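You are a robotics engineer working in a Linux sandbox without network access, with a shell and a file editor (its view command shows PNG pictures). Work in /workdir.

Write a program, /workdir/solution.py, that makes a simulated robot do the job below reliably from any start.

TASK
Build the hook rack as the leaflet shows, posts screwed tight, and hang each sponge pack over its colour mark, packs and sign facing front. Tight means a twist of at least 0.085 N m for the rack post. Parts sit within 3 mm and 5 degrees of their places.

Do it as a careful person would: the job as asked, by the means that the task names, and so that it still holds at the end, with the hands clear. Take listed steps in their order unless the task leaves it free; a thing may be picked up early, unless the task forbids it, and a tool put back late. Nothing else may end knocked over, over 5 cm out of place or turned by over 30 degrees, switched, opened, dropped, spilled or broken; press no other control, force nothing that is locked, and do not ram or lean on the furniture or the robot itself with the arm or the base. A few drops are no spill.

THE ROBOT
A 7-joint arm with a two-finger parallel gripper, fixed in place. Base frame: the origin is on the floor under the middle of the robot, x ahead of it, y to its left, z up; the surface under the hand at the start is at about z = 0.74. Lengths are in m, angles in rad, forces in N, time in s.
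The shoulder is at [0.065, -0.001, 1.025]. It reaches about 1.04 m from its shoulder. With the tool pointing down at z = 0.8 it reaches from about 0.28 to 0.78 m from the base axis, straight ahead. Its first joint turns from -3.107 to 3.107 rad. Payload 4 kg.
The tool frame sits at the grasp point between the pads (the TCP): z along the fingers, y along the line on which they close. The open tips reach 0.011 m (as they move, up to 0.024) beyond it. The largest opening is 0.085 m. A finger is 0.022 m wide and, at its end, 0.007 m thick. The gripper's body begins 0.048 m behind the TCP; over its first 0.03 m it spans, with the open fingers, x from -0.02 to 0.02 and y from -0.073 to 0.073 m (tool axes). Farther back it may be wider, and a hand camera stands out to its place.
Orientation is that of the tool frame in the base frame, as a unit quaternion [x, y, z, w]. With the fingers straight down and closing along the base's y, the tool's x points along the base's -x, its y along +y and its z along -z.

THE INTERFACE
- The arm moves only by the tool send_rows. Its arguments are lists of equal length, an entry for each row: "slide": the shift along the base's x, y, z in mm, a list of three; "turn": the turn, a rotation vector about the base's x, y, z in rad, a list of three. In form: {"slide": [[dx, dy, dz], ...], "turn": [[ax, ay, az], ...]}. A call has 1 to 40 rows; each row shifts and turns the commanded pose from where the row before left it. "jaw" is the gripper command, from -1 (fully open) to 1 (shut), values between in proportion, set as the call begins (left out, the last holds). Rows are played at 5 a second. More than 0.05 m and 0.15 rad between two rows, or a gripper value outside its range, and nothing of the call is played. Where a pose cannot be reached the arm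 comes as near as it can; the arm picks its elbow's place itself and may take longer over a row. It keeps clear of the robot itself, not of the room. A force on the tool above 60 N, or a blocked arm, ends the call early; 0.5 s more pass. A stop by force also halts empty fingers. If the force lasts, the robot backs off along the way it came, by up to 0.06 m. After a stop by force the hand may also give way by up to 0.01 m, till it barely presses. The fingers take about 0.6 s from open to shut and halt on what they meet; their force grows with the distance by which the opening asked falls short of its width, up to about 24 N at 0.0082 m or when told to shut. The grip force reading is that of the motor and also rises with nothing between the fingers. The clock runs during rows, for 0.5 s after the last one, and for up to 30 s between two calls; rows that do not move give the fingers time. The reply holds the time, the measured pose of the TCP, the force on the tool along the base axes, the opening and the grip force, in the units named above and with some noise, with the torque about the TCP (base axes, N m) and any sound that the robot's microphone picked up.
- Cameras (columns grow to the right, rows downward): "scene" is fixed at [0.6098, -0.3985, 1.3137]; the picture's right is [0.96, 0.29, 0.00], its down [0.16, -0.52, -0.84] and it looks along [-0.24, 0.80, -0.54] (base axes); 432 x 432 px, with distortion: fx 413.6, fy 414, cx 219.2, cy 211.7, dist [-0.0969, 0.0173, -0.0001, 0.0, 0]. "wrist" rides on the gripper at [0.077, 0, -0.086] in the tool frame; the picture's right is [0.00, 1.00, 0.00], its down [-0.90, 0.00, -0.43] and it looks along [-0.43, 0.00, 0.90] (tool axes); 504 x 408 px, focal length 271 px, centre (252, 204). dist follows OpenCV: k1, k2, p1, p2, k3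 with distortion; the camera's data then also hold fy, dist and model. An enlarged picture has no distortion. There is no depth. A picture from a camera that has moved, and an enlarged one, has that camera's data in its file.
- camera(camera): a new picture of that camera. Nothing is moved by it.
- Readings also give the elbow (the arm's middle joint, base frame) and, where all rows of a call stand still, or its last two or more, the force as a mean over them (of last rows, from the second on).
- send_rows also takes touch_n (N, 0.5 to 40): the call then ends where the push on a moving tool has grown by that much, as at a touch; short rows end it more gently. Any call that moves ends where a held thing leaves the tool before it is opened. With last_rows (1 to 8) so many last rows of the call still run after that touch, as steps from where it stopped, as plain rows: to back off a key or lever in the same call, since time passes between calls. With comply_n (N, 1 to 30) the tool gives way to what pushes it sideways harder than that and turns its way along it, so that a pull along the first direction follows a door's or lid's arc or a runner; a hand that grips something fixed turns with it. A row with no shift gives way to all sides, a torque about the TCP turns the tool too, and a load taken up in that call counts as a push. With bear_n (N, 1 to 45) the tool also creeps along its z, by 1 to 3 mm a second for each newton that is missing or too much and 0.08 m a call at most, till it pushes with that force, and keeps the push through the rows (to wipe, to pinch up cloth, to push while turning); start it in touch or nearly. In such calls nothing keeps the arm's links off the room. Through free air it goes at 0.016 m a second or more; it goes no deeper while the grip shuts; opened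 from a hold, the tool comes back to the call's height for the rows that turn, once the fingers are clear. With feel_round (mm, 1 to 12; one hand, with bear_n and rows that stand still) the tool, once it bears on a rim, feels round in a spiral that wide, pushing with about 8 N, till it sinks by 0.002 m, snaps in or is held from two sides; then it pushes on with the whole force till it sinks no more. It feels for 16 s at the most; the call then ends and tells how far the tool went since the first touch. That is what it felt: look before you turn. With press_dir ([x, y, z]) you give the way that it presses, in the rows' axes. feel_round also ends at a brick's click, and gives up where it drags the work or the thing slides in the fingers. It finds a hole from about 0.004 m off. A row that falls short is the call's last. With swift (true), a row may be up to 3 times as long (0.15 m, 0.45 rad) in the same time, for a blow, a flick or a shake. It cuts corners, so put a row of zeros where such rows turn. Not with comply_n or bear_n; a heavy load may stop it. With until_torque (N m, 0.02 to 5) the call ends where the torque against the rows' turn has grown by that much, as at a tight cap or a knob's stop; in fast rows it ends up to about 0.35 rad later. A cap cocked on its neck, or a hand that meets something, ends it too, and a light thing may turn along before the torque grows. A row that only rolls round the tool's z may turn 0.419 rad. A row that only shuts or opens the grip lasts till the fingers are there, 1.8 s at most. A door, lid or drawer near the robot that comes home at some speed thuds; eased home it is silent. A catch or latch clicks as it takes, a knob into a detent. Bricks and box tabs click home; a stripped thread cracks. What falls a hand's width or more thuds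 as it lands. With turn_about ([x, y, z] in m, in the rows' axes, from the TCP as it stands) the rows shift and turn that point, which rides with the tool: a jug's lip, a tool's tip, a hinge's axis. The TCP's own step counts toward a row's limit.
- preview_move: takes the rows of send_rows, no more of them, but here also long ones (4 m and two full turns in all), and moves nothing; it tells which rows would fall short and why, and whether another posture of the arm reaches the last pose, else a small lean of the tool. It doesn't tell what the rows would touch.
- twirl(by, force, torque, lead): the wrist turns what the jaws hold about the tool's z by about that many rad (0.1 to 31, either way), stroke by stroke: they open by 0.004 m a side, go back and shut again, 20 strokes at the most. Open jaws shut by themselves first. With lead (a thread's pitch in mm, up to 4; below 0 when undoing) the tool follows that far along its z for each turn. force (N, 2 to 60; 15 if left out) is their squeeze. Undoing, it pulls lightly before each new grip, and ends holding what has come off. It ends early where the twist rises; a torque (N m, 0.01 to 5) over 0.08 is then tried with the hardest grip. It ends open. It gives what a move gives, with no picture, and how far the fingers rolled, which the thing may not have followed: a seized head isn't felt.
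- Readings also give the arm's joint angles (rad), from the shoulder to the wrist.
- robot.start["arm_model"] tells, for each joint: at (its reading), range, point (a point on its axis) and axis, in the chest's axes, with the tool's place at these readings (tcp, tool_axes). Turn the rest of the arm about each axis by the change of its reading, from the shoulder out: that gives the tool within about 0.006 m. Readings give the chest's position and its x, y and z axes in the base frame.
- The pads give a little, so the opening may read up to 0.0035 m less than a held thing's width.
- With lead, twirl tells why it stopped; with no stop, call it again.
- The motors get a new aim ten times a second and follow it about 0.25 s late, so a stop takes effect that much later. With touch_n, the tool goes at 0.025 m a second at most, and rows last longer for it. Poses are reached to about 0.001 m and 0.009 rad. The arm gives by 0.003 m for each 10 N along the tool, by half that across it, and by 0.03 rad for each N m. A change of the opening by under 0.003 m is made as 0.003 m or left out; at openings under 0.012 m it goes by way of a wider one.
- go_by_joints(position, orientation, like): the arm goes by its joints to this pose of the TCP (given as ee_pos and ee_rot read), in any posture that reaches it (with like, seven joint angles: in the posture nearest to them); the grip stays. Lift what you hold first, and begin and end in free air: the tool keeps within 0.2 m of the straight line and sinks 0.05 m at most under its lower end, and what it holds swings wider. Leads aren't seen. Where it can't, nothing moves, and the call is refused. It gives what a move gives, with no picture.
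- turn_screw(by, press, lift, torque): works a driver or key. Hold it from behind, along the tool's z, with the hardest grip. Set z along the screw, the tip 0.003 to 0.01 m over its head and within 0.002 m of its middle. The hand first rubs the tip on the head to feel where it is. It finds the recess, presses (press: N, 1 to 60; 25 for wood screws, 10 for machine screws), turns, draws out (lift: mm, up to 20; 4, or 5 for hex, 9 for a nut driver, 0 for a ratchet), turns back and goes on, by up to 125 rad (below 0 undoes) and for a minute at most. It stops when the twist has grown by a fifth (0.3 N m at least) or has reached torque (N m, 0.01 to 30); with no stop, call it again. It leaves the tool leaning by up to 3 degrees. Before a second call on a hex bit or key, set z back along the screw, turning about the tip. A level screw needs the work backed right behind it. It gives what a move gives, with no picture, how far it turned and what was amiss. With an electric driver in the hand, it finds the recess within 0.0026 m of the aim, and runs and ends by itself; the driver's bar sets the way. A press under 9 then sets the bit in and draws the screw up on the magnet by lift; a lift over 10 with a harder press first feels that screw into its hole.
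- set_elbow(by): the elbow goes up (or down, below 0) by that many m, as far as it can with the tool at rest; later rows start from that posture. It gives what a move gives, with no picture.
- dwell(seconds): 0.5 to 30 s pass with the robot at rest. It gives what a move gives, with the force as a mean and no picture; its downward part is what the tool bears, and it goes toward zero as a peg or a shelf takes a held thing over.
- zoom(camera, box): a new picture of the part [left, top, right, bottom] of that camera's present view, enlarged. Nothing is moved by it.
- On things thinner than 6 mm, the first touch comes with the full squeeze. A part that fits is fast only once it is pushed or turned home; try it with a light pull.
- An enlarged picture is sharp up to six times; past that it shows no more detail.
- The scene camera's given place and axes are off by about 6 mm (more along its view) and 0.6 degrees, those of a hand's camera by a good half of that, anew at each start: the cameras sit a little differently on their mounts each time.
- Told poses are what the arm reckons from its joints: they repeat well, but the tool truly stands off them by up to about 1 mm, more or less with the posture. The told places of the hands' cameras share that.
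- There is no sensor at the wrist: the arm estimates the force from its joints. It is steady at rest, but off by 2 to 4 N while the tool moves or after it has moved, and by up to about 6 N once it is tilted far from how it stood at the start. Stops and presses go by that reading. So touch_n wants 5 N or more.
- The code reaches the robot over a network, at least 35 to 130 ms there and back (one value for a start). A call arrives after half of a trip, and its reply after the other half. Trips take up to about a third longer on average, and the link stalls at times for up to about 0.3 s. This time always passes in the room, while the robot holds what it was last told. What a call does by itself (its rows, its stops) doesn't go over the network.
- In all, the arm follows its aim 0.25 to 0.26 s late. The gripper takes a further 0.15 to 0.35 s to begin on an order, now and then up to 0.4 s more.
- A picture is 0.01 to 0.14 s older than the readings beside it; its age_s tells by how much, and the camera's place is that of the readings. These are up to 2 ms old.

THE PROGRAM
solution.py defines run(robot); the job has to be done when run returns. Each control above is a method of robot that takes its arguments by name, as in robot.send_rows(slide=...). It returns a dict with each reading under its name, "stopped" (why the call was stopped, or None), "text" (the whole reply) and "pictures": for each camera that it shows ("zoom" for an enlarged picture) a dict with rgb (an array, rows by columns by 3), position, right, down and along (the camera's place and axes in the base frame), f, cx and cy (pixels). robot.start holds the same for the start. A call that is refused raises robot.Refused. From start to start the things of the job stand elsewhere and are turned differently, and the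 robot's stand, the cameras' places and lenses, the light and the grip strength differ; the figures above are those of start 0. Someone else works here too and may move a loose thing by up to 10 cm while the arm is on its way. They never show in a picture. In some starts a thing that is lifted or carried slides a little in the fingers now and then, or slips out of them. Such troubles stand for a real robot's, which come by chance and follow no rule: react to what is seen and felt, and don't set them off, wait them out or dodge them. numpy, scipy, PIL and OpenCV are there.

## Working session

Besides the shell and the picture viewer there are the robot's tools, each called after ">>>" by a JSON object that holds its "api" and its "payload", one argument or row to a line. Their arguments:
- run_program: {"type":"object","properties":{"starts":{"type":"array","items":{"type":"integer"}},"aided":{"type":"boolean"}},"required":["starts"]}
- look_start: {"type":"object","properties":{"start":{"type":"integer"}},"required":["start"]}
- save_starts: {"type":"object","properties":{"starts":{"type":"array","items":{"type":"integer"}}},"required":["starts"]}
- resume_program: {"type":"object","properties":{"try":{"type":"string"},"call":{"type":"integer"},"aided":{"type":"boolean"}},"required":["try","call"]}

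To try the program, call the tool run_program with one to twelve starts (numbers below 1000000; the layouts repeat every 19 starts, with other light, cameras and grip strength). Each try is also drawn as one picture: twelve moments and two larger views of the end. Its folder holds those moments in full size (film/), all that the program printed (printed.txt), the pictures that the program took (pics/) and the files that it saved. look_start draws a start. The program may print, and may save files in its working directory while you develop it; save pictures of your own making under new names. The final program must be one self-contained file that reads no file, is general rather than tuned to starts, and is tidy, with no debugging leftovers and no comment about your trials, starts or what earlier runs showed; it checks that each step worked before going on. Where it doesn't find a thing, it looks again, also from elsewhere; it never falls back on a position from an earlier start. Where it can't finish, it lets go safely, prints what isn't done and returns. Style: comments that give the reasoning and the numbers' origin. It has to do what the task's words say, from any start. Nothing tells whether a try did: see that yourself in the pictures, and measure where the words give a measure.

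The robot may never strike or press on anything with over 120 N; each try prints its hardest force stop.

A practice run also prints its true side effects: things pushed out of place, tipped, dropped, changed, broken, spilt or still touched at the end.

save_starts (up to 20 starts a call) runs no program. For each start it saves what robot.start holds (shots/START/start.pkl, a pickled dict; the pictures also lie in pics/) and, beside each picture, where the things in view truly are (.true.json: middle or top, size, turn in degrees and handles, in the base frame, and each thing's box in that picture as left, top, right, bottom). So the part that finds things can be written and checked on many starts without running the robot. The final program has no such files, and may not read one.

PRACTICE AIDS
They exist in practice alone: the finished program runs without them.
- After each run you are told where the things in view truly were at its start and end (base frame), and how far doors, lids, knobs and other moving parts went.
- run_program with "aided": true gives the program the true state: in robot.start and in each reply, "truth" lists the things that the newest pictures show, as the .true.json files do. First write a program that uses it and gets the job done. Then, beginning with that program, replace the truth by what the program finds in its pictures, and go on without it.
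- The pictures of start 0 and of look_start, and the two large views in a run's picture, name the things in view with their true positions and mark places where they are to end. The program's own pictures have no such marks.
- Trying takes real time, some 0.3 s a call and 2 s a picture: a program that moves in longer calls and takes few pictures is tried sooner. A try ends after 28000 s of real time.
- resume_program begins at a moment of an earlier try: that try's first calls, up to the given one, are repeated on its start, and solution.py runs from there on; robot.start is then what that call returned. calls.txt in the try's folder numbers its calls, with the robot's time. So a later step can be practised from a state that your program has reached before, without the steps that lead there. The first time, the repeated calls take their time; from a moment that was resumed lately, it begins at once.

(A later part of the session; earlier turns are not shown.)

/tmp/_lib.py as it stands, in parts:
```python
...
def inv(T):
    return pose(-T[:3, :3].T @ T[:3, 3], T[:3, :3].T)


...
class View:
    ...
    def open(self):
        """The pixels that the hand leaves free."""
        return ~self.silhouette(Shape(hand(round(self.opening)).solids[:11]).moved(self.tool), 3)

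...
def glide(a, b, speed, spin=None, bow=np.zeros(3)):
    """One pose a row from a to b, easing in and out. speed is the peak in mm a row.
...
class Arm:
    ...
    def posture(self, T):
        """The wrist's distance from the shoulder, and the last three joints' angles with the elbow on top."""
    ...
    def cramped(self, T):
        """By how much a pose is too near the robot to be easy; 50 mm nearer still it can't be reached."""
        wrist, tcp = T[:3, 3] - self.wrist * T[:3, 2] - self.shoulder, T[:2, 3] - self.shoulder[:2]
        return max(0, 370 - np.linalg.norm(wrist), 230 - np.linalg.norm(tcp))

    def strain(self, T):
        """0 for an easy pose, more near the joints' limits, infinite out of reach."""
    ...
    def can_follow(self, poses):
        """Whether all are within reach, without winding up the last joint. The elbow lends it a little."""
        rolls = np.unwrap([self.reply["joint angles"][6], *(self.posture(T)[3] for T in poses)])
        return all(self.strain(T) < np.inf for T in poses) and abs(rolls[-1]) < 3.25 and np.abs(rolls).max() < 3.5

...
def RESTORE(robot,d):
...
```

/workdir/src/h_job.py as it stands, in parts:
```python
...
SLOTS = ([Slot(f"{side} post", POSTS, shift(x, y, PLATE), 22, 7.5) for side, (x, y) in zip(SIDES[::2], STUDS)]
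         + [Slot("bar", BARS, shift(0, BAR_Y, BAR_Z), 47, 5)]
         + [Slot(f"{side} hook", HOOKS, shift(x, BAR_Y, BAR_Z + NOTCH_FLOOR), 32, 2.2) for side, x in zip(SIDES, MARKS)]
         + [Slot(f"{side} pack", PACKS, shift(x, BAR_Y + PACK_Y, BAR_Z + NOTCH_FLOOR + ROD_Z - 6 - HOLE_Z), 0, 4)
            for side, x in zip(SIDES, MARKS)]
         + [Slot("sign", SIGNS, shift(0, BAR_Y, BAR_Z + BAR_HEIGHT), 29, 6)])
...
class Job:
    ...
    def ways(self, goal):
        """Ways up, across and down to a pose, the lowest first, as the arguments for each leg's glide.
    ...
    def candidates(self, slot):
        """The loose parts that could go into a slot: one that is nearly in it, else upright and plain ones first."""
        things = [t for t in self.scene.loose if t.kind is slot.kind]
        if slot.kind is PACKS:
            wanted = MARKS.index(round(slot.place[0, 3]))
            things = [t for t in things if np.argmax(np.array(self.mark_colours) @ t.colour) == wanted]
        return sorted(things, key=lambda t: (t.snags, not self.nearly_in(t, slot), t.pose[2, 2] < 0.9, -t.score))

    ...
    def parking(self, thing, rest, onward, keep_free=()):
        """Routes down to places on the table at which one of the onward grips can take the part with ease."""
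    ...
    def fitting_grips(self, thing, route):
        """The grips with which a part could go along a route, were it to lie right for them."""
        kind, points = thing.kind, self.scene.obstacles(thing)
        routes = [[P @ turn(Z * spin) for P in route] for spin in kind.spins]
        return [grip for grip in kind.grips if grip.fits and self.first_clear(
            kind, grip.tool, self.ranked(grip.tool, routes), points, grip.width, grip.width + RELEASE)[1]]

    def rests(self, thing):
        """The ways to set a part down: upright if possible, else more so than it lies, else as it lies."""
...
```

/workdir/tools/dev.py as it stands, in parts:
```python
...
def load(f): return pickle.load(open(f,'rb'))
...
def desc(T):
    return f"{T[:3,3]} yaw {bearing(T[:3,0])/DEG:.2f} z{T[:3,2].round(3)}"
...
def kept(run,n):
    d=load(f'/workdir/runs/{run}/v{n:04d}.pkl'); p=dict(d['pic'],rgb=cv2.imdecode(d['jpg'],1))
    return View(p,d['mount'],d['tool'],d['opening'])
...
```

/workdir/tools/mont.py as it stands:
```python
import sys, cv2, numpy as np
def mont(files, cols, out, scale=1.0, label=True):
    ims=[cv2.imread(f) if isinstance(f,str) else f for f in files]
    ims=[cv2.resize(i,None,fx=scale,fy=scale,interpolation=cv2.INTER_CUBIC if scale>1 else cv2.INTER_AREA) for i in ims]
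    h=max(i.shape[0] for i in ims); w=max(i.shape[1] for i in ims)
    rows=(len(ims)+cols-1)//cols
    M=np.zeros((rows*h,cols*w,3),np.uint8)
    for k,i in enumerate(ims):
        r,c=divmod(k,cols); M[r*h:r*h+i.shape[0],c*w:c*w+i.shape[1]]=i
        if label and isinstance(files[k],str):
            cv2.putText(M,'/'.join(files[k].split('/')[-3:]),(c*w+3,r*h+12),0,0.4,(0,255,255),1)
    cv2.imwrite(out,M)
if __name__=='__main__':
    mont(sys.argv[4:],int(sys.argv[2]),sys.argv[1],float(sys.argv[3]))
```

```bash
cd /workdir && cat src/f_arm.py; sed -n 1,200p src/g_scene.py
```

```text
# ---------------------------------------------------------------- moving the arm

def tool_axes(yaw, pitch=0.0):
    """Fingers down with the camera on the side of yaw; pitch tips the fingers toward that side."""
    return (turn(Z * yaw) @ turn(-Y * pitch))[:3, :3] @ np.diag([1.0, -1.0, -1.0])


def tool_yaw(T):
    """The tool's turn about the vertical, whatever its lean."""
    return np.arctan2(T[1, 0] + T[0, 1], T[0, 0] - T[1, 1])


def glide(a, b, speed, spin=None, bow=np.zeros(3)):
    """One pose a row from a to b, easing in and out. speed is the peak in mm a row.

    spin is the turn about the vertical, for when it isn't to go the short way round. bow is how
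    far the way's middle lies off the straight line.
    """
    spin = wrap(tool_yaw(b) - tool_yaw(a)) if spin is None else spin
    lean = rotvec(inv(a) @ turn(-Z * spin) @ b)
    way = b[:3, 3] - a[:3, 3]
    # A row may turn 0.15 rad; the easing's peak is 1.5 times its mean.
    n = int(1.5 * max(np.linalg.norm(way + 2 * bow) / speed, (abs(spin) + np.linalg.norm(lean)) / 0.14)) + 1
    shares = [t * t * (3 - 2 * t) for t in np.arange(1, n + 1) / n]
    return [pose(a[:3, 3] + s * way + 4 * s * (1 - s) * bow, (turn(Z * spin * s) @ a @ turn(lean * s))[:3, :3])
            for s in shares]


LEAST_BACK = 30      # the hand starts and ends a grip at least this far back along its fingers
HIGH = TABLE + 350   # at this height the hand is well above everything, the leaflet too


class Arm:
    """The robot's controls in terms of tool poses."""

    def __init__(self, robot):
        self.robot = robot
        self.note(robot.start)
        model = robot.start["arm_model"]
        joints = 1000 * (np.array(model["point"]) + robot.start["chest position"])
        self.shoulder = np.array([*joints[0, :2], joints[1, 2]])
        self.upper, self.fore, self.wrist = (np.linalg.norm(a - b) for a, b in (
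            (joints[1], joints[3]), (joints[3], joints[5]), (joints[5], self.tool[:3, 3])))
        self.mount = np.eye(4)  # how the wrist camera truly sits, seen from where it is told to
        self.whole = View(robot.start["pictures"]["wrist"])
        self.size = np.array(self.whole.rgb.shape[1::-1])
        self.lens = inv(self.tool) @ self.whole.told

    def note(self, reply):
        self.reply = reply
        self.tool = pose(1000 * np.array(reply["ee_pos"]), Rotation.from_quat(reply["ee_rot"]).as_matrix())
        self.opening = 1000 * reply["grip_width"]
        self.force = np.array(reply["contact_force"])
        return reply["stopped"]

    def azimuth(self, T):
        return bearing(T[:3, 3] - self.wrist * T[:3, 2] - self.shoulder)

    def posture(self, T):
        """The wrist's distance from the shoulder, and the last three joints' angles with the elbow on top."""
        x, z = T[:3, 0], T[:3, 2]
        span = T[:3, 3] - self.wrist * z - self.shoulder
        d = np.linalg.norm(span)
        out, aside = span / d, heading(bearing(span) + np.pi / 2)
        along = min((d * d + self.fore ** 2 - self.upper ** 2) / (2 * d * self.fore), 1)
        forearm = along * out - np.sqrt(max(1 - along ** 2, 0)) * cross(out, aside)
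        hinge = unit(cross(forearm, z))
        return (d, np.arctan2(-z @ aside, z @ cross(aside, forearm)), angle_between(forearm, z),
                np.arctan2(x @ hinge, x @ cross(z, hinge)))

    def cramped(self, T):
        """By how much a pose is too near the robot to be easy; 50 mm nearer still it can't be reached."""
        wrist, tcp = T[:3, 3] - self.wrist * T[:3, 2] - self.shoulder, T[:2, 3] - self.shoulder[:2]
        return max(0, 370 - np.linalg.norm(wrist), 230 - np.linalg.norm(tcp))

    def strain(self, T):
        """0 for an easy pose, more near the joints' limits, infinite out of reach."""
        (d, twist, bend, roll), cramped = self.posture(T), self.cramped(T)
        # The wrist bends by 2.04 at most, and flips over if it is led past straight.
        if not (cramped < 50 and d < self.upper + self.fore - 12 and 0.25 < bend < 1.9 and abs(twist) < 2.1):
            return np.inf
        # A straight elbow makes the joints whirl; the last joint stops at 3.05.
        return (max(cramped, d - 690) / 30 + max(0, 0.5 - bend) * 4 + max(0, bend - 1.6) * 3
                + max(0, abs(twist) - 1.3) * 2 + max(0, abs(roll) - 2.3) * 1.5)

    def can_follow(self, poses):
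        """Whether all are within reach, without winding up the last joint. The elbow lends it a little."""
        rolls = np.unwrap([self.reply["joint angles"][6], *(self.posture(T)[3] for T in poses)])
        return all(self.strain(T) < np.inf for T in poses) and abs(rolls[-1]) < 3.25 and np.abs(rolls).max() < 3.5

    def raise_elbow(self):
        """The elbow drifts sideways as the hand turns, until some joint meets its limit."""
        if abs(self.reply["joint angles"][2]) > 0.7 and abs(self.posture(self.tool)[3]) < 2.8:
            t, q, T = self.reply['time_s'], self.reply['joint angles'], self.tool  #DBG
            self.note(self.robot.set_elbow(by=0.3))
            LOG('elbow', round(self.reply['time_s'] - t, 1), q, self.reply['joint angles'], (self.tool - T)[:3, 3])

    @property
    def flipped(self):
        _, _, elbow, _, twist, bend, _ = self.reply["joint angles"]
        return abs(elbow) > 2.2 or abs(twist) > 2.4 or bend < 0

    def play(self, poses, rest=2, **options):
        """Go through the poses, one a row, then rest for some rows. Tells why it was stopped."""
        poses = [self.tool, *poses]
        poses += poses[-1:] * rest
        slides = [(b[:3, 3] - a[:3, 3]).tolist() for a, b in zip(poses, poses[1:])]
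        turns = [rotvec(b @ inv(a)).tolist() for a, b in zip(poses, poses[1:])]
        for i in range(0, len(slides), 40):
            stopped = self.note(self.robot.send_rows(slide=slides[i:i + 40], turn=turns[i:i + 40], **options))
            if stopped:
                LOG('stopped', self.tool[:3, 3], self.force, self.opening, stopped[:90], self.reply.get('sound'))
                return stopped
        return None

    def move(self, goal, speed=20, **options):
        return self.play(glide(self.tool, goal, speed), **options)

    def jaws(self, opening):
        self.play([], rest=1, jaw=float(np.clip(1 - opening / 42.5, -1, 1)))

    def view(self, picture):
        view = View(picture, self.mount, opening=self.opening)
        view.tool = view.told @ inv(self.lens)
        KEEP(view, picture)
        return view

    def zoom(self, low, high):
        return self.robot.zoom(camera="wrist", box=np.round([*low, *high]).astype(int).tolist())["pictures"]["zoom"]

    def picture(self):
        return self.view(self.robot.camera(camera="wrist")["pictures"]["wrist"])

    def close_up(self, points):
        """A picture enlarged to frame the points."""
        self.whole.told = self.tool @ self.lens
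        self.whole.remount(self.mount)
        pixels = np.clip(self.whole.project(points)[0], 0, self.size)
        half = self.size / 2 * np.clip(((np.ptp(pixels, axis=0) + 24) / self.size).max(), 0.25, 1)
        middle = np.clip((pixels.min(0) + pixels.max(0)) / 2, half, self.size - half)
        return self.view(self.zoom(middle - half, middle + half))

    def mosaic(self):
        """The whole view twice as fine, put together from its enlarged quarters."""
        half = self.size / 2
        tiles = [[self.zoom(half * (i, j), half * (i + 1, j + 1)) for i in (0, 1)] for j in (0, 1)]
        return self.view(dict(tiles[0][0], rgb=stitch(*(tile["rgb"] for row in tiles for tile in row))))

    def viewpoint(self, eye, yaw, pitch):
        """The tool pose that puts the camera at a place: further out if that is too near, leant if it is too far."""
        T = pose(axes=tool_axes(yaw, pitch * DEG))
        T, out = pose(eye - (T @ self.lens)[:3, 3]) @ T, pose(10 * heading(bearing(eye - self.shoulder)))
        while self.cramped(T):
            T = out @ T
        return self.within_reach(T, (T @ self.lens)[:3, 3])

    def within_reach(self, T, about):
        """The pose, leant in or out about a point as far as the arm needs to reach it with ease."""
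        axis = np.cross(heading(bearing(about - self.shoulder)), Z)
        leans = sorted(range(-20, 45, 4), key=abs)
        return min((turn(axis * lean * DEG, about) @ T for lean in leans), key=lambda P: max(self.strain(P), 0.3))

    def drawn_back(self, T, by):
        """The pose drawn back along the fingers by that much, or as far as the arm's reach allows."""
        poses = [T @ shift(z=-back) for back in np.linspace(by, LEAST_BACK, 5)]
        return min(poses, key=lambda P: max(self.strain(P), 0.8))

    def unwind(self):
        """Go high over the table by the joints, into the plain posture with the elbow up."""
        self.move(shift(z=max(0, HIGH - self.tool[2, 3])) @ self.tool, 40)
        azimuth = self.azimuth(self.tool)
        for radius in (430, 560):
            T = pose(self.shoulder + radius * heading(azimuth) + 65 * Z, tool_axes(azimuth, 15 * DEG))
            try:
                return self.note(self.robot.go_by_joints(position=(T[:3, 3] / 1000).tolist(),
                                                         orientation=Rotation.from_matrix(T[:3, :3]).as_quat().tolist(),
                                                         like=[float(azimuth), 0.0, 0.0, 1.8, 0.0, 1.0, 0.0]))
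            except self.robot.Refused:  # further out the joints have more room
                self.move(pose(150 * heading(azimuth)) @ self.tool, 40)
                self.raise_elbow()
        raise Trouble("the arm can't find back to its plain posture")


# ---------------------------------------------------------------- what is where

def resting(shape, about_x=0, about_y=0):
    """The shape turned by these degrees, with its lowest point at height 0."""
    R = turn(Y * about_y * DEG) @ turn(X * about_x * DEG)
    return shift(z=-apply(R, shape.corners)[:, 2].min()) @ R


class Grip:
    """A way to hold a part: the tool's pose in the part's frame.

    The fingertips end depth beyond the point and come along down, but for a lean (in degrees) about
    the line on which they close. They open by play on each side first. Not every grip will do for
    fitting the part. To reach a thin part far out, the hand may take it askew, tipped toward one
    pad: the part rights itself between the pads as they close.
    """

    def __init__(self, point, closing, down, lean, width, depth, cost, fits, play, skew):
        approach = turn(closing * lean * DEG)[:3, :3] @ down
        self.tool = pose(point + approach * (depth - fingertip(width)), frame(approach, closing))
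        self.take = self.tool @ turn(X * skew * DEG, Z * (fingertip(width) - 8))
        self.width, self.gap, self.fits = width, width + 2 * play, fits
        self.cost = cost + abs(lean) / 40 + abs(skew) / 10 + (8 - play) / 6


def grips(point, closing, leans, width, depth, cost=0.0, fits=True, skews=(0,), down=-Z):
    """Grips with the camera on either side, and with ample or little room for the fingers."""
    return [Grip(np.array(point), side * closing, down, side * lean, width, depth, cost, fits, play, skew)
            for lean in leans for side in (1, -1) for play in (8, 4) for skew in skews]


def either(*angles):
    return sorted({*angles, *(-a for a in angles)})


class Kind:
    """A kind of part.

    rests lists the ways in which it may lie, the usual ones first, each with the turn about the
    vertical after which its edges look the same. spins are the turns about its own z that make no
    difference to the job. sure is the least share of edges that a clear view of it confirms. back is
    how far from a grip the fingertips are well above the whole part. front gives points of its
    printed face that are pale and points that are coloured; on its back they aren't both. glint is a
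    shape with the edges that show best from afar. leans are the turns about x and y (in degrees) near
    which it may be found after it has dropped onto something. props are the turns about x at which
    it is let go when no grip can stand it up at once: it then leans on a post, or topples on.
    """

    def __init__(self, name, shape, rests, sure, back=0, holds=(), spins=(0,), front=None, glint=None,
                 leans=(), props=()):
        self.name, self.shape, self.rests, self.sure, self.back = name, shape, rests, sure, back
        self.holds, self.spins, self.front, self.glint = holds, spins, front, glint or shape
        self.leans = [resting(shape, *angles) for angles in leans]
        self.props = [shift(z=3) @ resting(shape, angle) for angle in props]  # the lower finger needs room
        self.middle = (shape.corners.min(0) + shape.corners.max(0)) / 2
        self.long = np.ptp(shape.corners[:, 0]) > 200  # bar and sign, which span both posts

    @cached_property
    def grips(self):
        """Those of the holds in which the open hand stays clear of the part itself."""
        return [grip for grip in self.holds
                if hand(round(grip.gap)).distance(apply(inv(grip.take), self.shape.cloud)).min() > 1.5]


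HALF, FULL = np.pi, 2 * np.pi
# A post can be screwed in only if it is held from above. Leaning grips, near its centre of mass,
# serve to stand it up or to fetch it from afar.
POSTS = Kind("post", POST, [(resting(POST), 0), (resting(POST, 94), FULL)], 0.33, 75,
             grips((0, 0, 96), X, [0], 14, 0)
             + grips((0, 0, 100), X, either(30, 45), 14, 10, 0.5, False)
             + grips((0, 0, 55), X, either(40, 50, 60, 75), 14, 2, 0, False)
             + grips((0, 0, 55), X, either(90, 105, 120, 135), 14, 5, 0, False)
             + [g for z in (32, 80, 100) for g in grips((0, 0, z), X, either(60, 90, 120, 140), 14, 4, 2, False)],
             spins=np.arange(24) * 15 * DEG, leans=[(x, 0) for x in (15, 30, 50, 70, 82, 104, 115)],
             glint=Shape([rod((0, 0, 0), (0, 0, 14), 15), rod((0, 0, 14), (0, 0, SHOULDER), 5),
                          rod((0, 0, SHOULDER), (0, 0, POST_HEIGHT), 3.2)], step=1))
# Bar and sign are held off their middle, toward the camera, so that it sees one of the rings.
# A bar that lies on its side is fitted with the hand level. One on its back is toppled on its side.
BARS = Kind("bar", BAR, [(resting(BAR), HALF), (resting(BAR, 90), FULL), (resting(BAR, 180), HALF)], 0.6, 45,
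            [g for x in (-42, 42) for g in grips((x, 0, 3), Y, [0], 6, 0)
             + grips((x, 0, 6), Y, either(0, 15, 30), 6, 0, 0.2, skews=either(0, 7, 14)) if g.tool[0, 0] * x > 0]
            + [g for x in (-35, 35) for g in grips((x, 0, 9), Z, either(25, 35), 18, 0, 1, down=Y)
               + grips((x, -3, 9), Z, either(45, 55), 18, 0, 1, down=Y)
               + grips((x, 0, 5), Y, either(0, 15), 6, 0, 1, False, down=Z)],
            spins=(0, HALF), leans=list(itertools.product((0, 90), (4, 9, 16, 28))), props=[125])
# A sign that lies flat is taken by a ring, short of the ring's middle so that the lower finger stays
# off the table as the sign is propped up. At 50 degrees it needs a friction of 0.35 not to slide.
SIGNS = Kind("sign", SIGN, [(resting(SIGN), HALF), (resting(SIGN, 101), FULL)], 0.6, 50,
             [g for x, cost in ((-42, 0), (42, 0), (-85, 1.5), (85, 1.5))
              for g in grips((x, 0, 22 + 8 * cost), Y, either(0, 15, 30), 4, 0, cost, skews=either(0, 7, 14))
              if g.tool[0, 0] * x > 0]
             + [g for side in (-1, 1) for down in (Y, -Y)
                for g in grips((side * 130.5, 0, 9), Z, [0], 18, -1, 1, False, down=down)
                + grips((side * 127, 0, 9), Z, either(15), 18, -2.6, 1.5, False, down=down)],
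             front=([(x, -2, 28) for x in (-98, -82, 82, 98)], [(x, -2, 40) for x in (-62, -55, 55, 62)]),
             leans=[(x, 0) for x in (20, 40, 60, 80)] + list(itertools.product((0, 95), (4, 10, 20))),
             props=either(50))
PACKS = Kind("pack", PACK, [(resting(PACK), HALF), (resting(PACK, 90), FULL), (resting(PACK, 0, 90), FULL)], 0.5, 58,
             grips((0, 0, 54), X, either(0, 5, 10, 15, 30, 45, 60), 44, 6)
             + grips((0, 0, 32), X, either(75, 90, 110, 130), 44, 6, 1, False, either(0, 15))
             + [g for z in (18, 38) for g in grips((0, 0, z), X, either(30, 45, 60, 80, 100, 125, 150, 180), 44, 2, 1.5, False)]
             + grips((0, 0, 35), Y, either(0, 30, 45, 60, 90, 110, 130), 30, 6, 1, False, either(0, 15)),
             front=([(x, -15, z) for x in (-11, 11) for z in (37, 42)],
                    [(x, -15, z) for x in (-3, 3) for z in (17, 20)]),
             leans=[(a, 0) for a in (22, 45, 68, 112, 135)] + [(0, a) for a in (22, 45, 68, 112)]
             + list(itertools.product((25, 90), (-55, -25, 25, 55))))
# A hook is held across its saddle, with the fingertips short of its rod. In a tight spot it is
# fetched by the rod, which the hand can come at from all round.
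HOOKS = Kind("hook", HOOK, [(resting(HOOK, *angles), FULL) for angles in ((4, 0), (0, 90), (0, -90), (-9, 180))],
             0.44, 45,
             grips((0, 0, ROD_Z), Y, either(0, 15, 30, 45, 60), 12.6, -4.7)
             + [g for x in (-10, 10) for g in grips((x, 0, ROD_Z), Y, either(0, 15), 12.6, -4.7, 0.6)]
             + grips((0, 0, 2), Y, either(90), 12.6, 3, 0, False)
             + grips((0, 0, ROD_Z), Y, either(120, 135), 12.6, -3.8, 0, False)
             + grips((0, 0, -5), X, either(0, 20), 16, 6, 1, False)
             + [g for roll in (*either(0, 20, 70, 90, 110, 160), 180) for y in (-24, -42) for lean in either(0, 20, 40)
                for g in grips((0, y, ROD_Z), turn(Y * roll * DEG)[:3, 0], [lean], 3.5, 2.5 - abs(lean) / 8, 1.2, False,
                               down=-turn(Y * roll * DEG)[:3, 2])],
             leans=list(itertools.product((-35, 35), (0, 90, -90, 180))) + [(0, a) for a in either(45, 135)])
HOLDERS = Kind("holder", HOLDER, [(resting(HOLDER), FULL)], 0.5)
STOCK = ((SIGNS, 1), (BARS, 1), (PACKS, 3), (POSTS, 2), (HOLDERS, 1), (HOOKS, 3))


class Thing:
    """A part with its pose, and how well the last pictures of it matched."""

    def __init__(self, kind, T, score=1.0):
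        self.kind, self.pose, self.score = kind, T, score
        self.colour, self.faced = None, not kind.front  # faced: whether its front is told from its back
        self.snags = 0  # how often no grip was found for it; its like go first, which may make room

    @property
    def middle(self):
        return apply(self.pose, self.kind.middle)

    @property
    def solid(self):
        return self.kind.shape.moved(self.pose)

    def overlaps(self, other):
        """Whether the two would have to pass through each other. Unlike parts may nest closely."""
        near = 0.5 if other.kind is self.kind else -1.5
        return (other.solid.distance(apply(self.pose, self.kind.shape.cloud[::3])) < near).mean() > 0.12

    def same_as(self, other):
        return other.kind is self.kind and np.abs(apply(other.pose - self.pose, self.kind.shape.corners)).max() < 6

    def settled(self, steps):
        """The pose in which it would come to rest on the table and on some level boxes."""
        T, shape = self.pose, self.kind.shape
        for _ in range(2):
            points, middle = apply(T, np.vstack([shape.corners, shape.cloud[::7]])), apply(T, self.kind.middle)
            ground = np.max([np.where((np.abs(apply(inv(P), points)) < half)[:, :2].all(1), P[2, 3] + half[2], TABLE)
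                             for P, half, _ in steps], axis=0)
            # As low as it can sink, tilting a little, with no point under the ground.
            rise = np.column_stack([np.ones(len(points)), np.cross(points - middle, Z)[:, :2]])
            lift, *tilt = linprog([1, 0, 0], -rise, points[:, 2] - ground,
                                  bounds=[(None, None), (-0.15, 0.15), (-0.15, 0.15)]).x
            T = shift(z=lift) @ turn((*tilt, 0), middle) @ T
        return T

    def remeasured(self, views, others, closely=False, leaning=False):
        """The part as these views show it.

        From afar only a hook is taken to lean on things, unless told. A close look also tries the part
        further along its length, since a long part's edges match nearly as well when it has been shifted.
        """
        free = 6 if closely or leaning or self.kind is HOOKS else 1
        length = np.eye(3)[np.ptp(self.kind.shape.corners, axis=0).argmax()]
        guesses = [self.pose @ pose(d * length) for d in ((0, -6, 6, -12, 12) if closely else (0,))]
        if closely and self.kind is BARS:  # only its shallow notches tell which way up it is
            guesses += [T @ turn(Y * HALF, BARS.middle) for T in guesses]
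        return Thing(self.kind, *best_fit(self.kind.shape, guesses, views, (3, 3, free, free, free, 3),
                                          (6, 3, 1.5, 0.7)[not leaning:], others, jolts=25 * closely))

    def read_print(self, views, others):
        """Turn the pose so that the print is on its front, if the views make that plain."""
        evidence = 0.0
        for view, side in itertools.product(views, (1, -1)):
            points = apply(self.pose, np.array(self.kind.front) * [1, side, 1])
            squarely = -side * self.pose[:3, 1] @ unit(view.eye - self.middle)
            if squarely > 0.25 and view.shows(points.reshape(-1, 3), others).all():
                rgb = view.colours(points) + 1
                pale, coloured = (1 - rgb.min(2) / rgb.max(2)).mean(1)
                evidence += side * squarely * np.clip(0.65 - pale / coloured, -0.35, 0.35)
        self.faced = abs(evidence) > 0.08  # a square view of one face is worth 0.35
        if self.faced and evidence < 0:
            self.pose = self.pose @ turn(Z * HALF)


def best_views(views, thing, others=None):
    """The five finest of the views that show most of a thing."""
    cloud = thing.kind.shape.cloud
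    points = apply(thing.pose, cloud[np.linspace(0, len(cloud) - 1, 40).astype(int)])
    return sorted((v for v in views if v.shows(points, others).mean() > 0.45),
                  key=lambda v: np.linalg.norm(v.eye - thing.middle) / v.focal)[:5]
```

```bash
cd /workdir && sed -n 200,390p src/g_scene.py; grep -n "\] \* " src/[a-i]_*.py | cut -c1-170; tail -25 runs/028_start13/log.txt | cut -c1-220
```

```text
def hue(views, points, others=None):
    """The most strongly coloured of what the points show, as a direction that shade and glare don't change."""
    rgb = np.vstack([view.colours(points[None])[0][view.shows(points, others)] for view in views])
    rgb = rgb[np.argsort(np.ptp(rgb, axis=1))[len(rgb) // 2:]]
    return unit(np.median(unit(rgb - rgb.mean(1, keepdims=True)), axis=0))


class Scene:
    """Everything known about the table."""

    def __init__(self, base):
        self.base, self.adrift = base, False  # adrift: the base has moved since it was measured
        self.leaflet = None
        self.loose, self.fitted = [], {}
        self.clutter = np.zeros((0, 3))
        self.strangers = np.zeros((0, 3))  # the clutter as it was when all parts were known, so none was among it
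        self.table_colour = None
        self.ground = np.zeros((0, 2))  # the outline of what is surely table
        self.mirages = []  # matches from afar that a close look didn't bear out

    def things(self, without=None):
        return [t for t in [*self.loose, *self.fitted.values()] if t is not without]

    def missing(self, kind):
        return dict(STOCK)[kind] - sum(t.kind is kind for t in self.things())

    @property
    def complete(self):
        return not any(self.missing(kind) for kind, _ in STOCK if kind.holds)

    def neighbour(self, points, within, without):
        """The loose part that lies nearest to the points, if one is within that distance."""
        parts = [(t.solid.distance(points).min(), t) for t in self.loose if t.kind.holds and t is not without]
        return min([(within, None), *parts], key=lambda part: part[0])[1]

    def shapes(self, without=None):
        return ([(BASE, self.base)] + [(LEAFLET, self.leaflet)] * (self.leaflet is not None)
                + [(t.kind.shape, t.pose) for t in self.things(without)])

    def others(self, without=None):
        """All that may hide a thing."""
        return Shape([solid for shape, T in self.shapes(without) for solid in shape.moved(T).solids])

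    def obstacles(self, without=None):
        return np.vstack([self.clutter] + [apply(T, shape.cloud) for shape, T in self.shapes(without)])

    def possible(self, thing):
        """A match that reaches well into the table or the base is a false one."""
        points = apply(thing.pose, thing.kind.shape.cloud[::3])
        plate = Shape(BASE.solids[:1]).moved(self.base)
        return points[:, 2].min() > TABLE - 5 and plate.distance(points).min() > -4.5

    def note_ground(self, bare):
        """Note what is surely table. The floor may look the same, so bare points count only in the
        rectangle that the standing things span; the leaflet stands square to the table's edges."""
        standing = [thing.solid for thing in self.loose if thing.score > 1.2 * thing.kind.sure]
        corners = np.vstack([s.corners for s in [*standing, BASE.moved(self.base), LEAFLET.moved(self.leaflet)]])
        corners = corners[corners[:, 2] < TABLE + 6]
        spanned, square = apply(inv(self.leaflet), corners)[:, :2], apply(inv(self.leaflet), bare)[:, :2]
        within = ((square > spanned.min(0) - 10) & (square < spanned.max(0) + 10)).all(1)
        ground = np.vstack([self.ground, corners[:, :2], bare[within, :2]])
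        self.ground = ground[ConvexHull(ground).vertices]

    def on_table(self, points):
        """Which points are surely over the table."""
        sides = ConvexHull(self.ground).equations
        return (points[..., :2] @ sides[:, :2].T + sides[:, 2]).max(-1) < 0

    def move_rack(self, base):
        for thing in self.fitted.values():
            thing.pose = base @ inv(self.base) @ thing.pose
        self.base = base

    def remeasure_rack(self, views, slack):
        """Move the base, and all that is fitted to it, to where the views show them."""
        parts = [solid for thing in self.fitted.values() for solid in thing.solid.moved(inv(self.base)).solids]
        rack = Shape(BASE.solids + parts, BASE.drawn, 3)
        others = sum((thing.solid for thing in self.loose), LEAFLET.moved(self.leaflet))
        base, score = fit(rack, self.base, views, (slack, slack, 0.1, 0.01, 0.01, slack / 4),
                          (2 * slack, 1.5, 0.7, 0.5), others)
        LOG('rack', apply(inv(self.base), base[:3, 3]), round(rotvec(base @ inv(self.base))[2] / DEG, 2), round(score, 2))
        self.adrift = score < 0.35  # a true match is about twice as good
        if self.adrift:
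            raise Trouble("the rack isn't where it was")
        self.move_rack(base)

    def field(self, views, middle, half, step=2.5):
        """What the views show of a patch of the table, without the things that are known."""
        field = Field(views, middle, half, self.table_colour, step)
        for shape, T in self.shapes():
            field.explain(shape, T, flat=shape in (BASE, HOLDER))
        return field

    def take_stock(self, views, middle, half, leaning=False):
        """Check the loose parts that the views show, and search them for the ones that are missing."""
        for thing in list(self.loose):
            others = self.others(thing)
            near = best_views(views, thing, others)
            if len(near) > 1:
                now = thing.remeasured(near, others, leaning=leaning)
                thing.pose, thing.score = now.pose, now.score
                if now.score < 0.7 * thing.kind.sure:
                    self.loose.remove(thing)
        field = self.field(views, middle, half)

        def guesses(kind, count):
            yield from ((poses, False) for poses in self.guesses(field, kind, count))
            if leaning:  # its angle is then known only roughly, which a coarser grid forgives
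                coarse = self.field(views, middle, half, 2.5 if kind is HOOKS else 4)
                yield [T for lean in kind.leans for T in coarse.search(kind.glint, lean, count + 3)], True

        for kind, _ in STOCK:
            missing = self.missing(kind)
            if kind is HOOKS and missing > 0:
                field.ignore_wider(26)  # a hook's saddle is 22 mm at most
            for thing in self.identify(views, kind, missing, guesses(kind, missing)) if missing > 0 else []:
                if kind is PACKS:
                    thing.colour = hue(best_views(views, thing), apply(thing.pose, PACK.cloud[::5]))
                self.loose.append(thing)
                field.explain(kind.shape, thing.pose, flat=kind is HOLDERS)
        LOG('stock', *[f'{t.kind.name}{t.middle[0]:.0f},{t.middle[1]:.0f},{t.middle[2]:.0f}:{t.score:.2f}' for t in self.loose])
        return field

    def new_heaps(self):
        """The places of the three largest unknown things that haven't always been there."""
        points = self.clutter[cKDTree(self.strangers).query(self.clutter, distance_upper_bound=20)[0] > 20]
        points, heaps = points[LEAFLET.distance(apply(inv(self.leaflet), points)) > 45], []
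        while len(points) > 10 and len(heaps) < 3:
            heaps.append(points[cKDTree(points).query_ball_point(points, 30, return_length=True).argmax()])
            points = points[np.linalg.norm(points - heaps[-1], axis=1) > 120]
        return heaps

    def guesses(self, field, kind, count):
        """Lists of poses at which parts of a kind may lie, the likeliest list first."""
        holders = [thing for thing in self.loose if thing.kind is HOLDERS]
        for holder in holders if kind is HOOKS else []:
            yield [holder.pose @ shift(x, 0, RAIL) @ turn(X * 3 * DEG) for x in range(-55, 56, 5)]
        # A part that slipped just as it was fitted may hang in the rack, if not in its place.
        if kind is HOOKS and "bar" in self.fitted:
            yield [self.base @ shift(x, BAR_Y, BAR_Z + NOTCH_FLOOR + 1.5) @ turn(Z * spin) @ turn(X * HOOK_SAG)
                   for x in range(-105, 106, 7) for spin in (0, HALF)]
        for hook in (thing for thing in self.fitted.values() if thing.kind is HOOKS and kind is PACKS):
            yield [pose(apply(hook.pose, (0, y, ROD_Z - 3)) - HOLE_Z * Z, self.base[:3, :3]) @ turn(Z * yaw * DEG)
                   for y in range(-56, -19, 6) for yaw in either(0, 15, 30)]
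        if kind is SIGNS and "bar" in self.fitted:  # or it lies across the hooks
            yield [T for angle in (50, 70, 90, 110) for T in field.search(SIGN, shift(z=HOOKS_Z) @ resting(SIGN, angle), 4)]
        # The plate and the holder's foot are of one height.
        steps = BASE.moved(self.base).solids[:1] + [holder.solid.solids[0] for holder in holders]
        for height, (rest, period) in itertools.product((0, PLATE), kind.rests):
            poses = field.search(kind.glint if period == FULL else kind.shape, shift(z=height) @ rest, count + 8, period)
            # From afar, one end may pass for the other.
            poses += [turn(Z * HALF, apply(T, kind.middle)) @ T for T in poses[:count + 2] if period == FULL]
            settled = [Thing(kind, T).settled(steps) for T in poses]
            yield poses + [S for S, T in zip(settled, poses) if abs(apply(S - T, kind.middle)[2]) > 2]

    def identify(self, views, kind, count, guesses):
        """The best matches of a kind that show in two views and don't share their place with anything."""
        others, taken = self.others(), self.things()

        def measured(things, **how):
            seen = [(thing, best_views(views, thing, others)) for thing in things]
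            return [thing.remeasured(near, others, **how) for thing, near in seen if len(near) > 1]

        def distinct(things, most):
            best = []
            for thing in sorted(things, key=lambda t: -t.score):
                if (len(best) < most and self.possible(thing) and not any(map(thing.same_as, self.mirages))
                        and not any(map(thing.overlaps, best + taken))):
                    best.append(thing)
            return best

        found = []
        for poses, leaning in guesses:
            found = distinct(found + measured([Thing(kind, T) for T in poses], leaning=leaning), count + 3)
            if sum(t.score > kind.sure for t in found) >= count:
                return found[:count]
        return [t for t in distinct(measured(found, closely=True), count) if t.score > 0.75 * kind.sure]


def clearance(points, shape, T):
    """How far a shape at a pose stays from the points and from the table, up to 40 mm."""
    points = apply(inv(T), points)
    points = points[((points > shape.corners.min(0) - 40) & (points < shape.corners.max(0) + 40)).all(1)]
    above = apply(T, shape.corners)[:, 2].min() - TABLE
    return min(40, above, shape.distance(points).min() if len(points) else 40)
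src/a_head.py:37:    return np.array([a[1] * b[2] - a[2] * b[1], a[2] * b[0] - a[0] * b[2], a[0] * b[1] - a[1] * b[0]])
src/b_shape.py:72:        dd, pd = (d[..., :2] ** 2).sum(-1), (p[..., :2] * d[..., :2]).sum(-1)
src/d_vision.py:101:        grid = points[:, None] + offsets[:, None] * across[:, None]
src/d_vision.py:119:        points = (points + offset[:, None] * across)[:, None]
src/e_find.py:60:    scale = np.array([4, 4, 4, *[0.4 * DEG] * 3, 10, 10, 1, 0.1 * DEG, 0.1 * DEG, 3 * DEG])
src/e_find.py:120:        features = np.dstack([weight[..., None] * (pairs(np.cross(rays, n)) - pairs(n)), bare, np.ones_like(bare)])
src/e_find.py:230:    return v[..., [0, 1, 2, 0, 0, 1]] * v[..., [0, 1, 2, 1, 2, 2]]
src/f_arm.py:107:        poses += poses[-1:] * rest
src/g_scene.py:83:             + grips((x, 0, 6), Y, either(0, 15, 30), 6, 0, 0.2, skews=either(0, 7, 14)) if g.tool[0, 0] * x > 0]
src/g_scene.py:93:              if g.tool[0, 0] * x > 0]
src/g_scene.py:237:        return ([(BASE, self.base)] + [(LEAFLET, self.leaflet)] * (self.leaflet is not None)
src/h_job.py:209:        for out, aside, pitch in [(-60, 90 * side, 15), (-60, -90 * side, 15)] + [(90, 0, 0)] * extra:
src/h_job.py:251:        scene.mirages += [thing] * (again and thing.score > 0)
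[99] rack [-0.23 -0.61 -0.  ] -0.04 0.86
[100] stopped [469.5 463.5 878. ] [-0.1 -0.4  0. ] 14.0 stopped in row 13: the force on the tool changed by as much as was asked; the commanded po None
[101] hold [0.23 0.06 9.9 ] [-0.06 -3.17  0.01] 0.58
[101] short 5.97 4.26 [-0.1 -0.4  0. ] 14.0
[102] twirl 218.6 2.8 5.968800827285052 [-0.13, -0.35, 0.08] fingers rolled: 15.708; strokes: 6
[103] twirl 278.3 4.9 5.968800827285052 [-0.12, -0.17, 0.04] fingers rolled: 8.762; strokes: 6; stopped: the twist at the wrist rose to the torque asked for
[112] rack [-0.1   0.54 -0.3 ] 0.15 0.76
[112] CHECK left post [-0.01 -0.06  0.74] [ 0.07  0.06 -1.23] 0.7 0.66 294.3
[112] SNAP 1 0 time 294.3
[118] close post [621.6 174.7 755.6] yaw 122.9 z[ 0.84  0.54 -0.07] 0.7 [-0.13  0.29 -0.2 ]
[118] plan post True inf None
[118] plan post False 8.05 (14, 30, array([ 0., -1., -0.]), array([691.09,   0.03,   1.32,   0.22]), array([390.57,  -1.3 ,   1.51,  -2.91]))
[121] hover 15 [621.5 174.3 755.5] yaw 122.9 z[ 0.84  0.54 -0.07] 0.55
[123] hover 0 [621.1 174.4 755.5] yaw 122.8 z[ 0.84  0.54 -0.07] 0.58
[125] closed 14.0 25.8 [-0.4 -0.2  0.2]
[127] hold [ 0.11 -0.06  0.39] [ 0.01 -0.1   0.36] 0.54
[127] TROUBLE no clear way for the hand 
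[127] TROUBLE no clear way for the hand 
[127] TROUBLE no clear way for the hand 
[127] TROUBLE no clear way for the hand 
[127] TROUBLE no clear way for the hand 
[128] stopped [689.4 218.5 770.2] [-0.1  0.1  0.6] 14.0 stopped in row 12: the force on the tool changed by as much as was asked; the commanded po None
[132] SNAP 99 5 time 380.0
[134] elbow 3.0 [1.653, 0.963, 1.972, 2.047, -1.297, 1.414, 1.197] [1.567, 0.237, 1.122, 2.047, -0.527, 0.569, 0.518] [-0.1 -0.2  0.3]
[135] TRUE bar[95,-206,9]y7t0 hook[212,-125,31]y4t3 hook[257,-122,31]y4t3 hook[302,-118,31]y4t3 pack[-222,-70,45]y139t0 pack[-228,97,45]y-15t0 pack[-162,-221,45]y19t0 sign[-78,-126,26]y-173t0 post[206,55,10]y12t94 post[-
```

```bash
cd /workdir && cat tools/dev.py; cat tools/drops.py | head -80; ls runs/028_start13 | grep snap
```

```text
import sys,os,glob,pickle,json,time
sys.path.insert(0,'/workdir/tools')
_src=''.join(open(f).read() for f in sorted(glob.glob('/workdir/src/[a-y]_*.py')))
open('/tmp/_lib.py','w').write(_src)
exec(compile(_src,'/tmp/_lib.py','exec'))
from mont import mont
np.set_printoptions(precision=2,suppress=True,linewidth=170)
def load(f): return pickle.load(open(f,'rb'))
def draw(view,items,scale=1,others=None,im=None):
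    im=np.ascontiguousarray(view.rgb[:,:,::-1].astype(np.uint8)) if im is None else im
    im=cv2.resize(im,None,fx=scale,fy=scale,interpolation=cv2.INTER_CUBIC)
    for it in items:
        e=view.edges(it[0],it[1],others)
        for q in view.project(apply(it[1],e[:,:3]))[0]:
            cv2.circle(im,tuple(int(round(((c+.5)*scale-.5)*16)) for c in q),12,it[2] if len(it)>2 else (0,0,255),-1,cv2.LINE_AA,4)
    return im
def desc(T):
    return f"{T[:3,3]} yaw {bearing(T[:3,0])/DEG:.2f} z{T[:3,2].round(3)}"
def dataset(s,run='006'):
    d=load(f'/workdir/runs/{run}_start{s}/data.pkl')
    V={}
    for v in d['views']:
        w=View(v['pic'],tool=v['tool'],opening=v['opening']); V.setdefault(v['tag'],[]).append(w)
    tr={}
    for t in d['start']['truth']+[t for v in d['views'] for t in (v['truth'] or [])]: tr[(t['name'],tuple(t['centre']))]=t
    return V,list(tr.values())
STARTS=(14,0,1,3,5,6,16,17,18)
def kept(run,n):
    d=load(f'/workdir/runs/{run}/v{n:04d}.pkl'); p=dict(d['pic'],rgb=cv2.imdecode(d['jpg'],1))
    return View(p,d['mount'],d['tool'],d['opening'])
def views_of(run,lo,hi,big=None):
    out=[]
    for f in sorted(glob.glob(f'/workdir/runs/{run}/v*.pkl')):
        n=int(f[-8:-4])
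        if lo<=n<=hi:
            v=kept(run,n); v.n=n
            if big is None or (v.rgb.shape[1]>600)==big: out.append(v)
    return out
def crop(v,p,r=70,size=400,items=()):
    q=v.project(np.array(p,float))[0].round().astype(int); k=size/(2*r)
    im=np.pad(v.rgb[:,:,::-1].astype(np.uint8),((600,600),(600,600),(0,0)))
    q=np.clip(q,-500,1100)
    im=cv2.resize(im[q[1]+600-r:q[1]+600+r,q[0]+600-r:q[0]+600+r],(size,size),interpolation=cv2.INTER_CUBIC)
    for it in items:
        for u in v.project(apply(it[1],v.edges(it[0],it[1])[:,:3]))[0]:
            cv2.circle(im,tuple(int(round(((c+.5)*k-.5)*16)) for c in u-q+r),10,it[2] if len(it)>2 else (0,0,255),-1,cv2.LINE_AA,4)
    return im
__name__='x'
exec(open('/workdir/tools/synth.py').read())
class Dry(Job):
    def confirm(s,t,again): return True
    def pick(s,t,g,start): s.held,s.grip=t,g; s.trace.append(f"{t.kind.name[0]}{np.degrees(np.arccos(-(start@g.take)[2,2])):.0f}")
    def carry(s,P): pass
    def set_down(s,route):
        t=s.held; t.pose=route[-1]; s.trace[-1]+=f">{np.degrees(np.arccos(t.pose[2,2].clip(-1,1))):.0f}"
        if t.kind is BARS and -0.8<t.pose[2,2]<-0.3:
            t.pose=pose((*t.pose[:2,3],TABLE))@turn(Z*bearing(t.pose[:3,0]))@turn(Z*HALF*(t.pose[2,1]<0))@resting(BAR,90)
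        s.held=None
    def push(s,*a): pass
def attempt(job,slot,thing):
    for _ in range(6):
        route=job.route(slot); plan=job.plan(thing,[route],True)
        if plan: job.trace.append('fit'); return True
        cloud=thing.kind.shape.cloud[::4]
        if not (job.clear_round(np.vstack([apply(P,cloud) for P in route]),8,thing) or job.park(thing,job.fitting_grips(thing,route)) or job.clear_round(apply(thing.pose,cloud),60,thing) or (hasattr(job,'shove') and job.shove(thing))): return False
    return False
def case(seed,names):
    rng=np.random.default_rng(seed); job=synth(int(rng.integers(19))); job.__class__=Dry; job.trace=[]; sc=job.scene
    B=sc.base; far=job.farthest_stud(B)
    if far>REACH: sc.base=B=B@shift(y=-(far-REACH+25))
    idx=rng.choice([i for i,s in enumerate(SLOTS) if s.kind.name in names])
    for slot in SLOTS[:idx]:
        t=job.candidates(slot)[0]; sc.loose.remove(t); sc.fitted[slot.name]=t; t.pose=job.route(slot)[-1]@(turn(X*3*DEG) if slot.kind is HOOKS else np.eye(4))
    slot=SLOTS[idx]; t=job.candidates(slot)[0]; a=t.middle; b=apply(job.route(slot)[0 if t.kind is PACKS else -1],t.kind.middle); pts=sc.obstacles(t)
    for _ in range(300):
        u=np.clip(rng.uniform(-0.2,1.4),0,1); p=a+u*(b-a)+rng.normal(size=3)*(25+25*(t.kind is POSTS))
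        rest=t.kind.rests[rng.integers(1,len(t.kind.rests))][0]
        yaw=rng.uniform(0,FULL) if t.kind not in (BARS,SIGNS) else bearing(B[:3,0])+rng.normal()*0.15+HALF*rng.integers(2)
        rest=shift(*-apply(rest,t.kind.middle)[:2])@rest
        if t.kind is SIGNS and rng.random()<.5: rest=rest@turn(Z*HALF)
        P=pose((*p[:2],TABLE))@turn(Z*yaw)@rest; c=apply(inv(B),apply(P,t.kind.shape.corners))
        on=(np.abs(c[:,:2])<(145,60)).all(1)
        if on.all(): P=shift(z=PLATE)@P
        elif on.any(): continue
        if t.kind.shape.distance(apply(inv(shift(z=1.5)@P),pts)).min()>0.8 and sc.on_table(apply(P,t.kind.shape.corners)).all(): break
    t.pose=P
    return job,slot,t
if sys.argv[0].endswith('drops.py'):
    names=sys.argv[1].split(','); bad=0
    for seed in range(int(sys.argv[2]),int(sys.argv[3])):
        t0=time.time(); job,slot,t=case(seed,names); where=apply(inv(job.scene.base),t.middle).round().astype(int); tilt=np.degrees(np.arccos(t.pose[2,2]))
        ok=attempt(job,slot,t); bad+=not ok
        if not ok or len(sys.argv)>4: print(seed,slot.name,where,round(tilt),*job.trace,'' if ok else 'FAIL',f'{time.time()-t0:.0f}s',flush=True)
    print(names,'failed',bad)
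snap0.pkl
snap1.pkl
snap99_5.pkl
```

```bash
cd /workdir && cat > /tmp/t13.py <<'E'
exec(open('/workdir/tools/dev.py').read())
job=RESTORE(None,load('runs/028_start13/snap1.pkl')); sc=job.scene; arm=job.arm
slot=SLOTS[1]; t=job.candidates(slot)[0]
v=kept('028_start13',127); arm.tool=v.tool; arm.opening=14
route=job.route(slot)
fit_=job.fitting_grips(t,route)
rest=job.rests(t)[0]
plan=job.plan(t,job.parking(t,rest,fit_),False)
g,start,r=plan
job.held=t; job.grip=g; job.hold=inv(g.tool)
arm.reply={'joint angles':[0]*6+[arm.posture(arm.tool)[3]]}
goal=r[0]@g.tool
print(desc(arm.tool),desc(goal),np.array(arm.posture(arm.tool)),np.array(arm.posture(goal)),arm.strain(goal), goal[:3,0])
for i,legs in enumerate(job.ways(goal)):
    poses=[T for a,b,*m in legs for T in glide(a,b,25,*m)]
    P=np.array([arm.posture(T) for T in poses]); rolls=np.unwrap(P[:,3])
    if i%6==0: print(i,P.min(0),P.max(0),rolls[-1].round(2),max(arm.cramped(T) for T in poses),arm.can_follow(poses))
    if i>90: break
E
python3 /tmp/t13.py
```

```text
plan post False 8.05 (14, 30, array([ 0.,  1., -0.]), array([690.94,   0.02,   1.31,   0.23]), array([390.57,  -1.3 ,   1.51,  -2.91]))
[689.65 218.22 799.88] yaw 33.13 z[-0.06 -0.05 -1.  ] [380.15 218.98 845.  ] yaw 90.00 z[ 0.  1. -0.] [693.15   0.03   1.37   0.23] [378.07  -1.3    1.51  -2.93] 0.9506228327177644 [0. 0. 1.]
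0 [338.19  -1.82   0.37  -3.14] [693.15   0.03   1.51   3.07] 3.35 31.810264501916947 False
6 [373.5   -1.38   0.47  -3.1 ] [693.15   0.03   1.51   3.14] 3.35 0 False
12 [378.07  -1.3    0.92  -3.12] [817.97   0.44   2.48   3.11] -2.93 0 False
18 [358.31  -1.52   0.43  -3.11] [693.15   0.03   1.51   3.13] 3.35 11.692937852181387 False
24 [378.07  -1.3    0.87  -3.13] [789.12   0.46   2.49   3.13] -2.93 0 False
30 [344.28  -1.63   0.45  -3.14] [700.04   0.02   1.51   3.08] 3.35 25.71644836029691 False
36 [378.07  -1.3    0.9   -3.13] [762.96   0.47   2.53   3.1 ] -2.93 0 False
42 [321.42  -1.39   0.52  -3.07] [689.18   0.02   1.51   3.13] 3.35 48.579996334095426 False
48 [321.42  -1.39   0.52  -3.07] [689.18   0.02   1.51   3.13] 3.35 48.579996334095426 False
54 [321.42  -1.39   0.52  -3.09] [689.18   0.02   1.51   3.13] -2.93 48.579996334095426 False
60 [353.12  -1.42   0.55  -3.14] [706.17   0.02   1.54   3.09] 3.35 16.875539648489337 False
66 [364.78  -1.3    1.01  -3.12] [790.31   0.44   2.55   3.12] -2.93 5.222255283541017 False
72 [322.69  -1.37   0.59  -3.09] [691.94   0.02   1.51   3.11] 3.35 47.30890570060586 False
78 [322.69  -1.37   0.59  -3.09] [691.94   0.02   1.51   3.11] -2.93 47.30890570060586 False
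84 [315.38  -1.85   0.35  -3.08] [713.52   0.02   1.67   3.11] 3.35 54.618588717147645 False
90 [357.2   -1.4    0.51  -3.12] [713.52   0.03   1.67   3.09] 3.35 12.803610542994022 False
```

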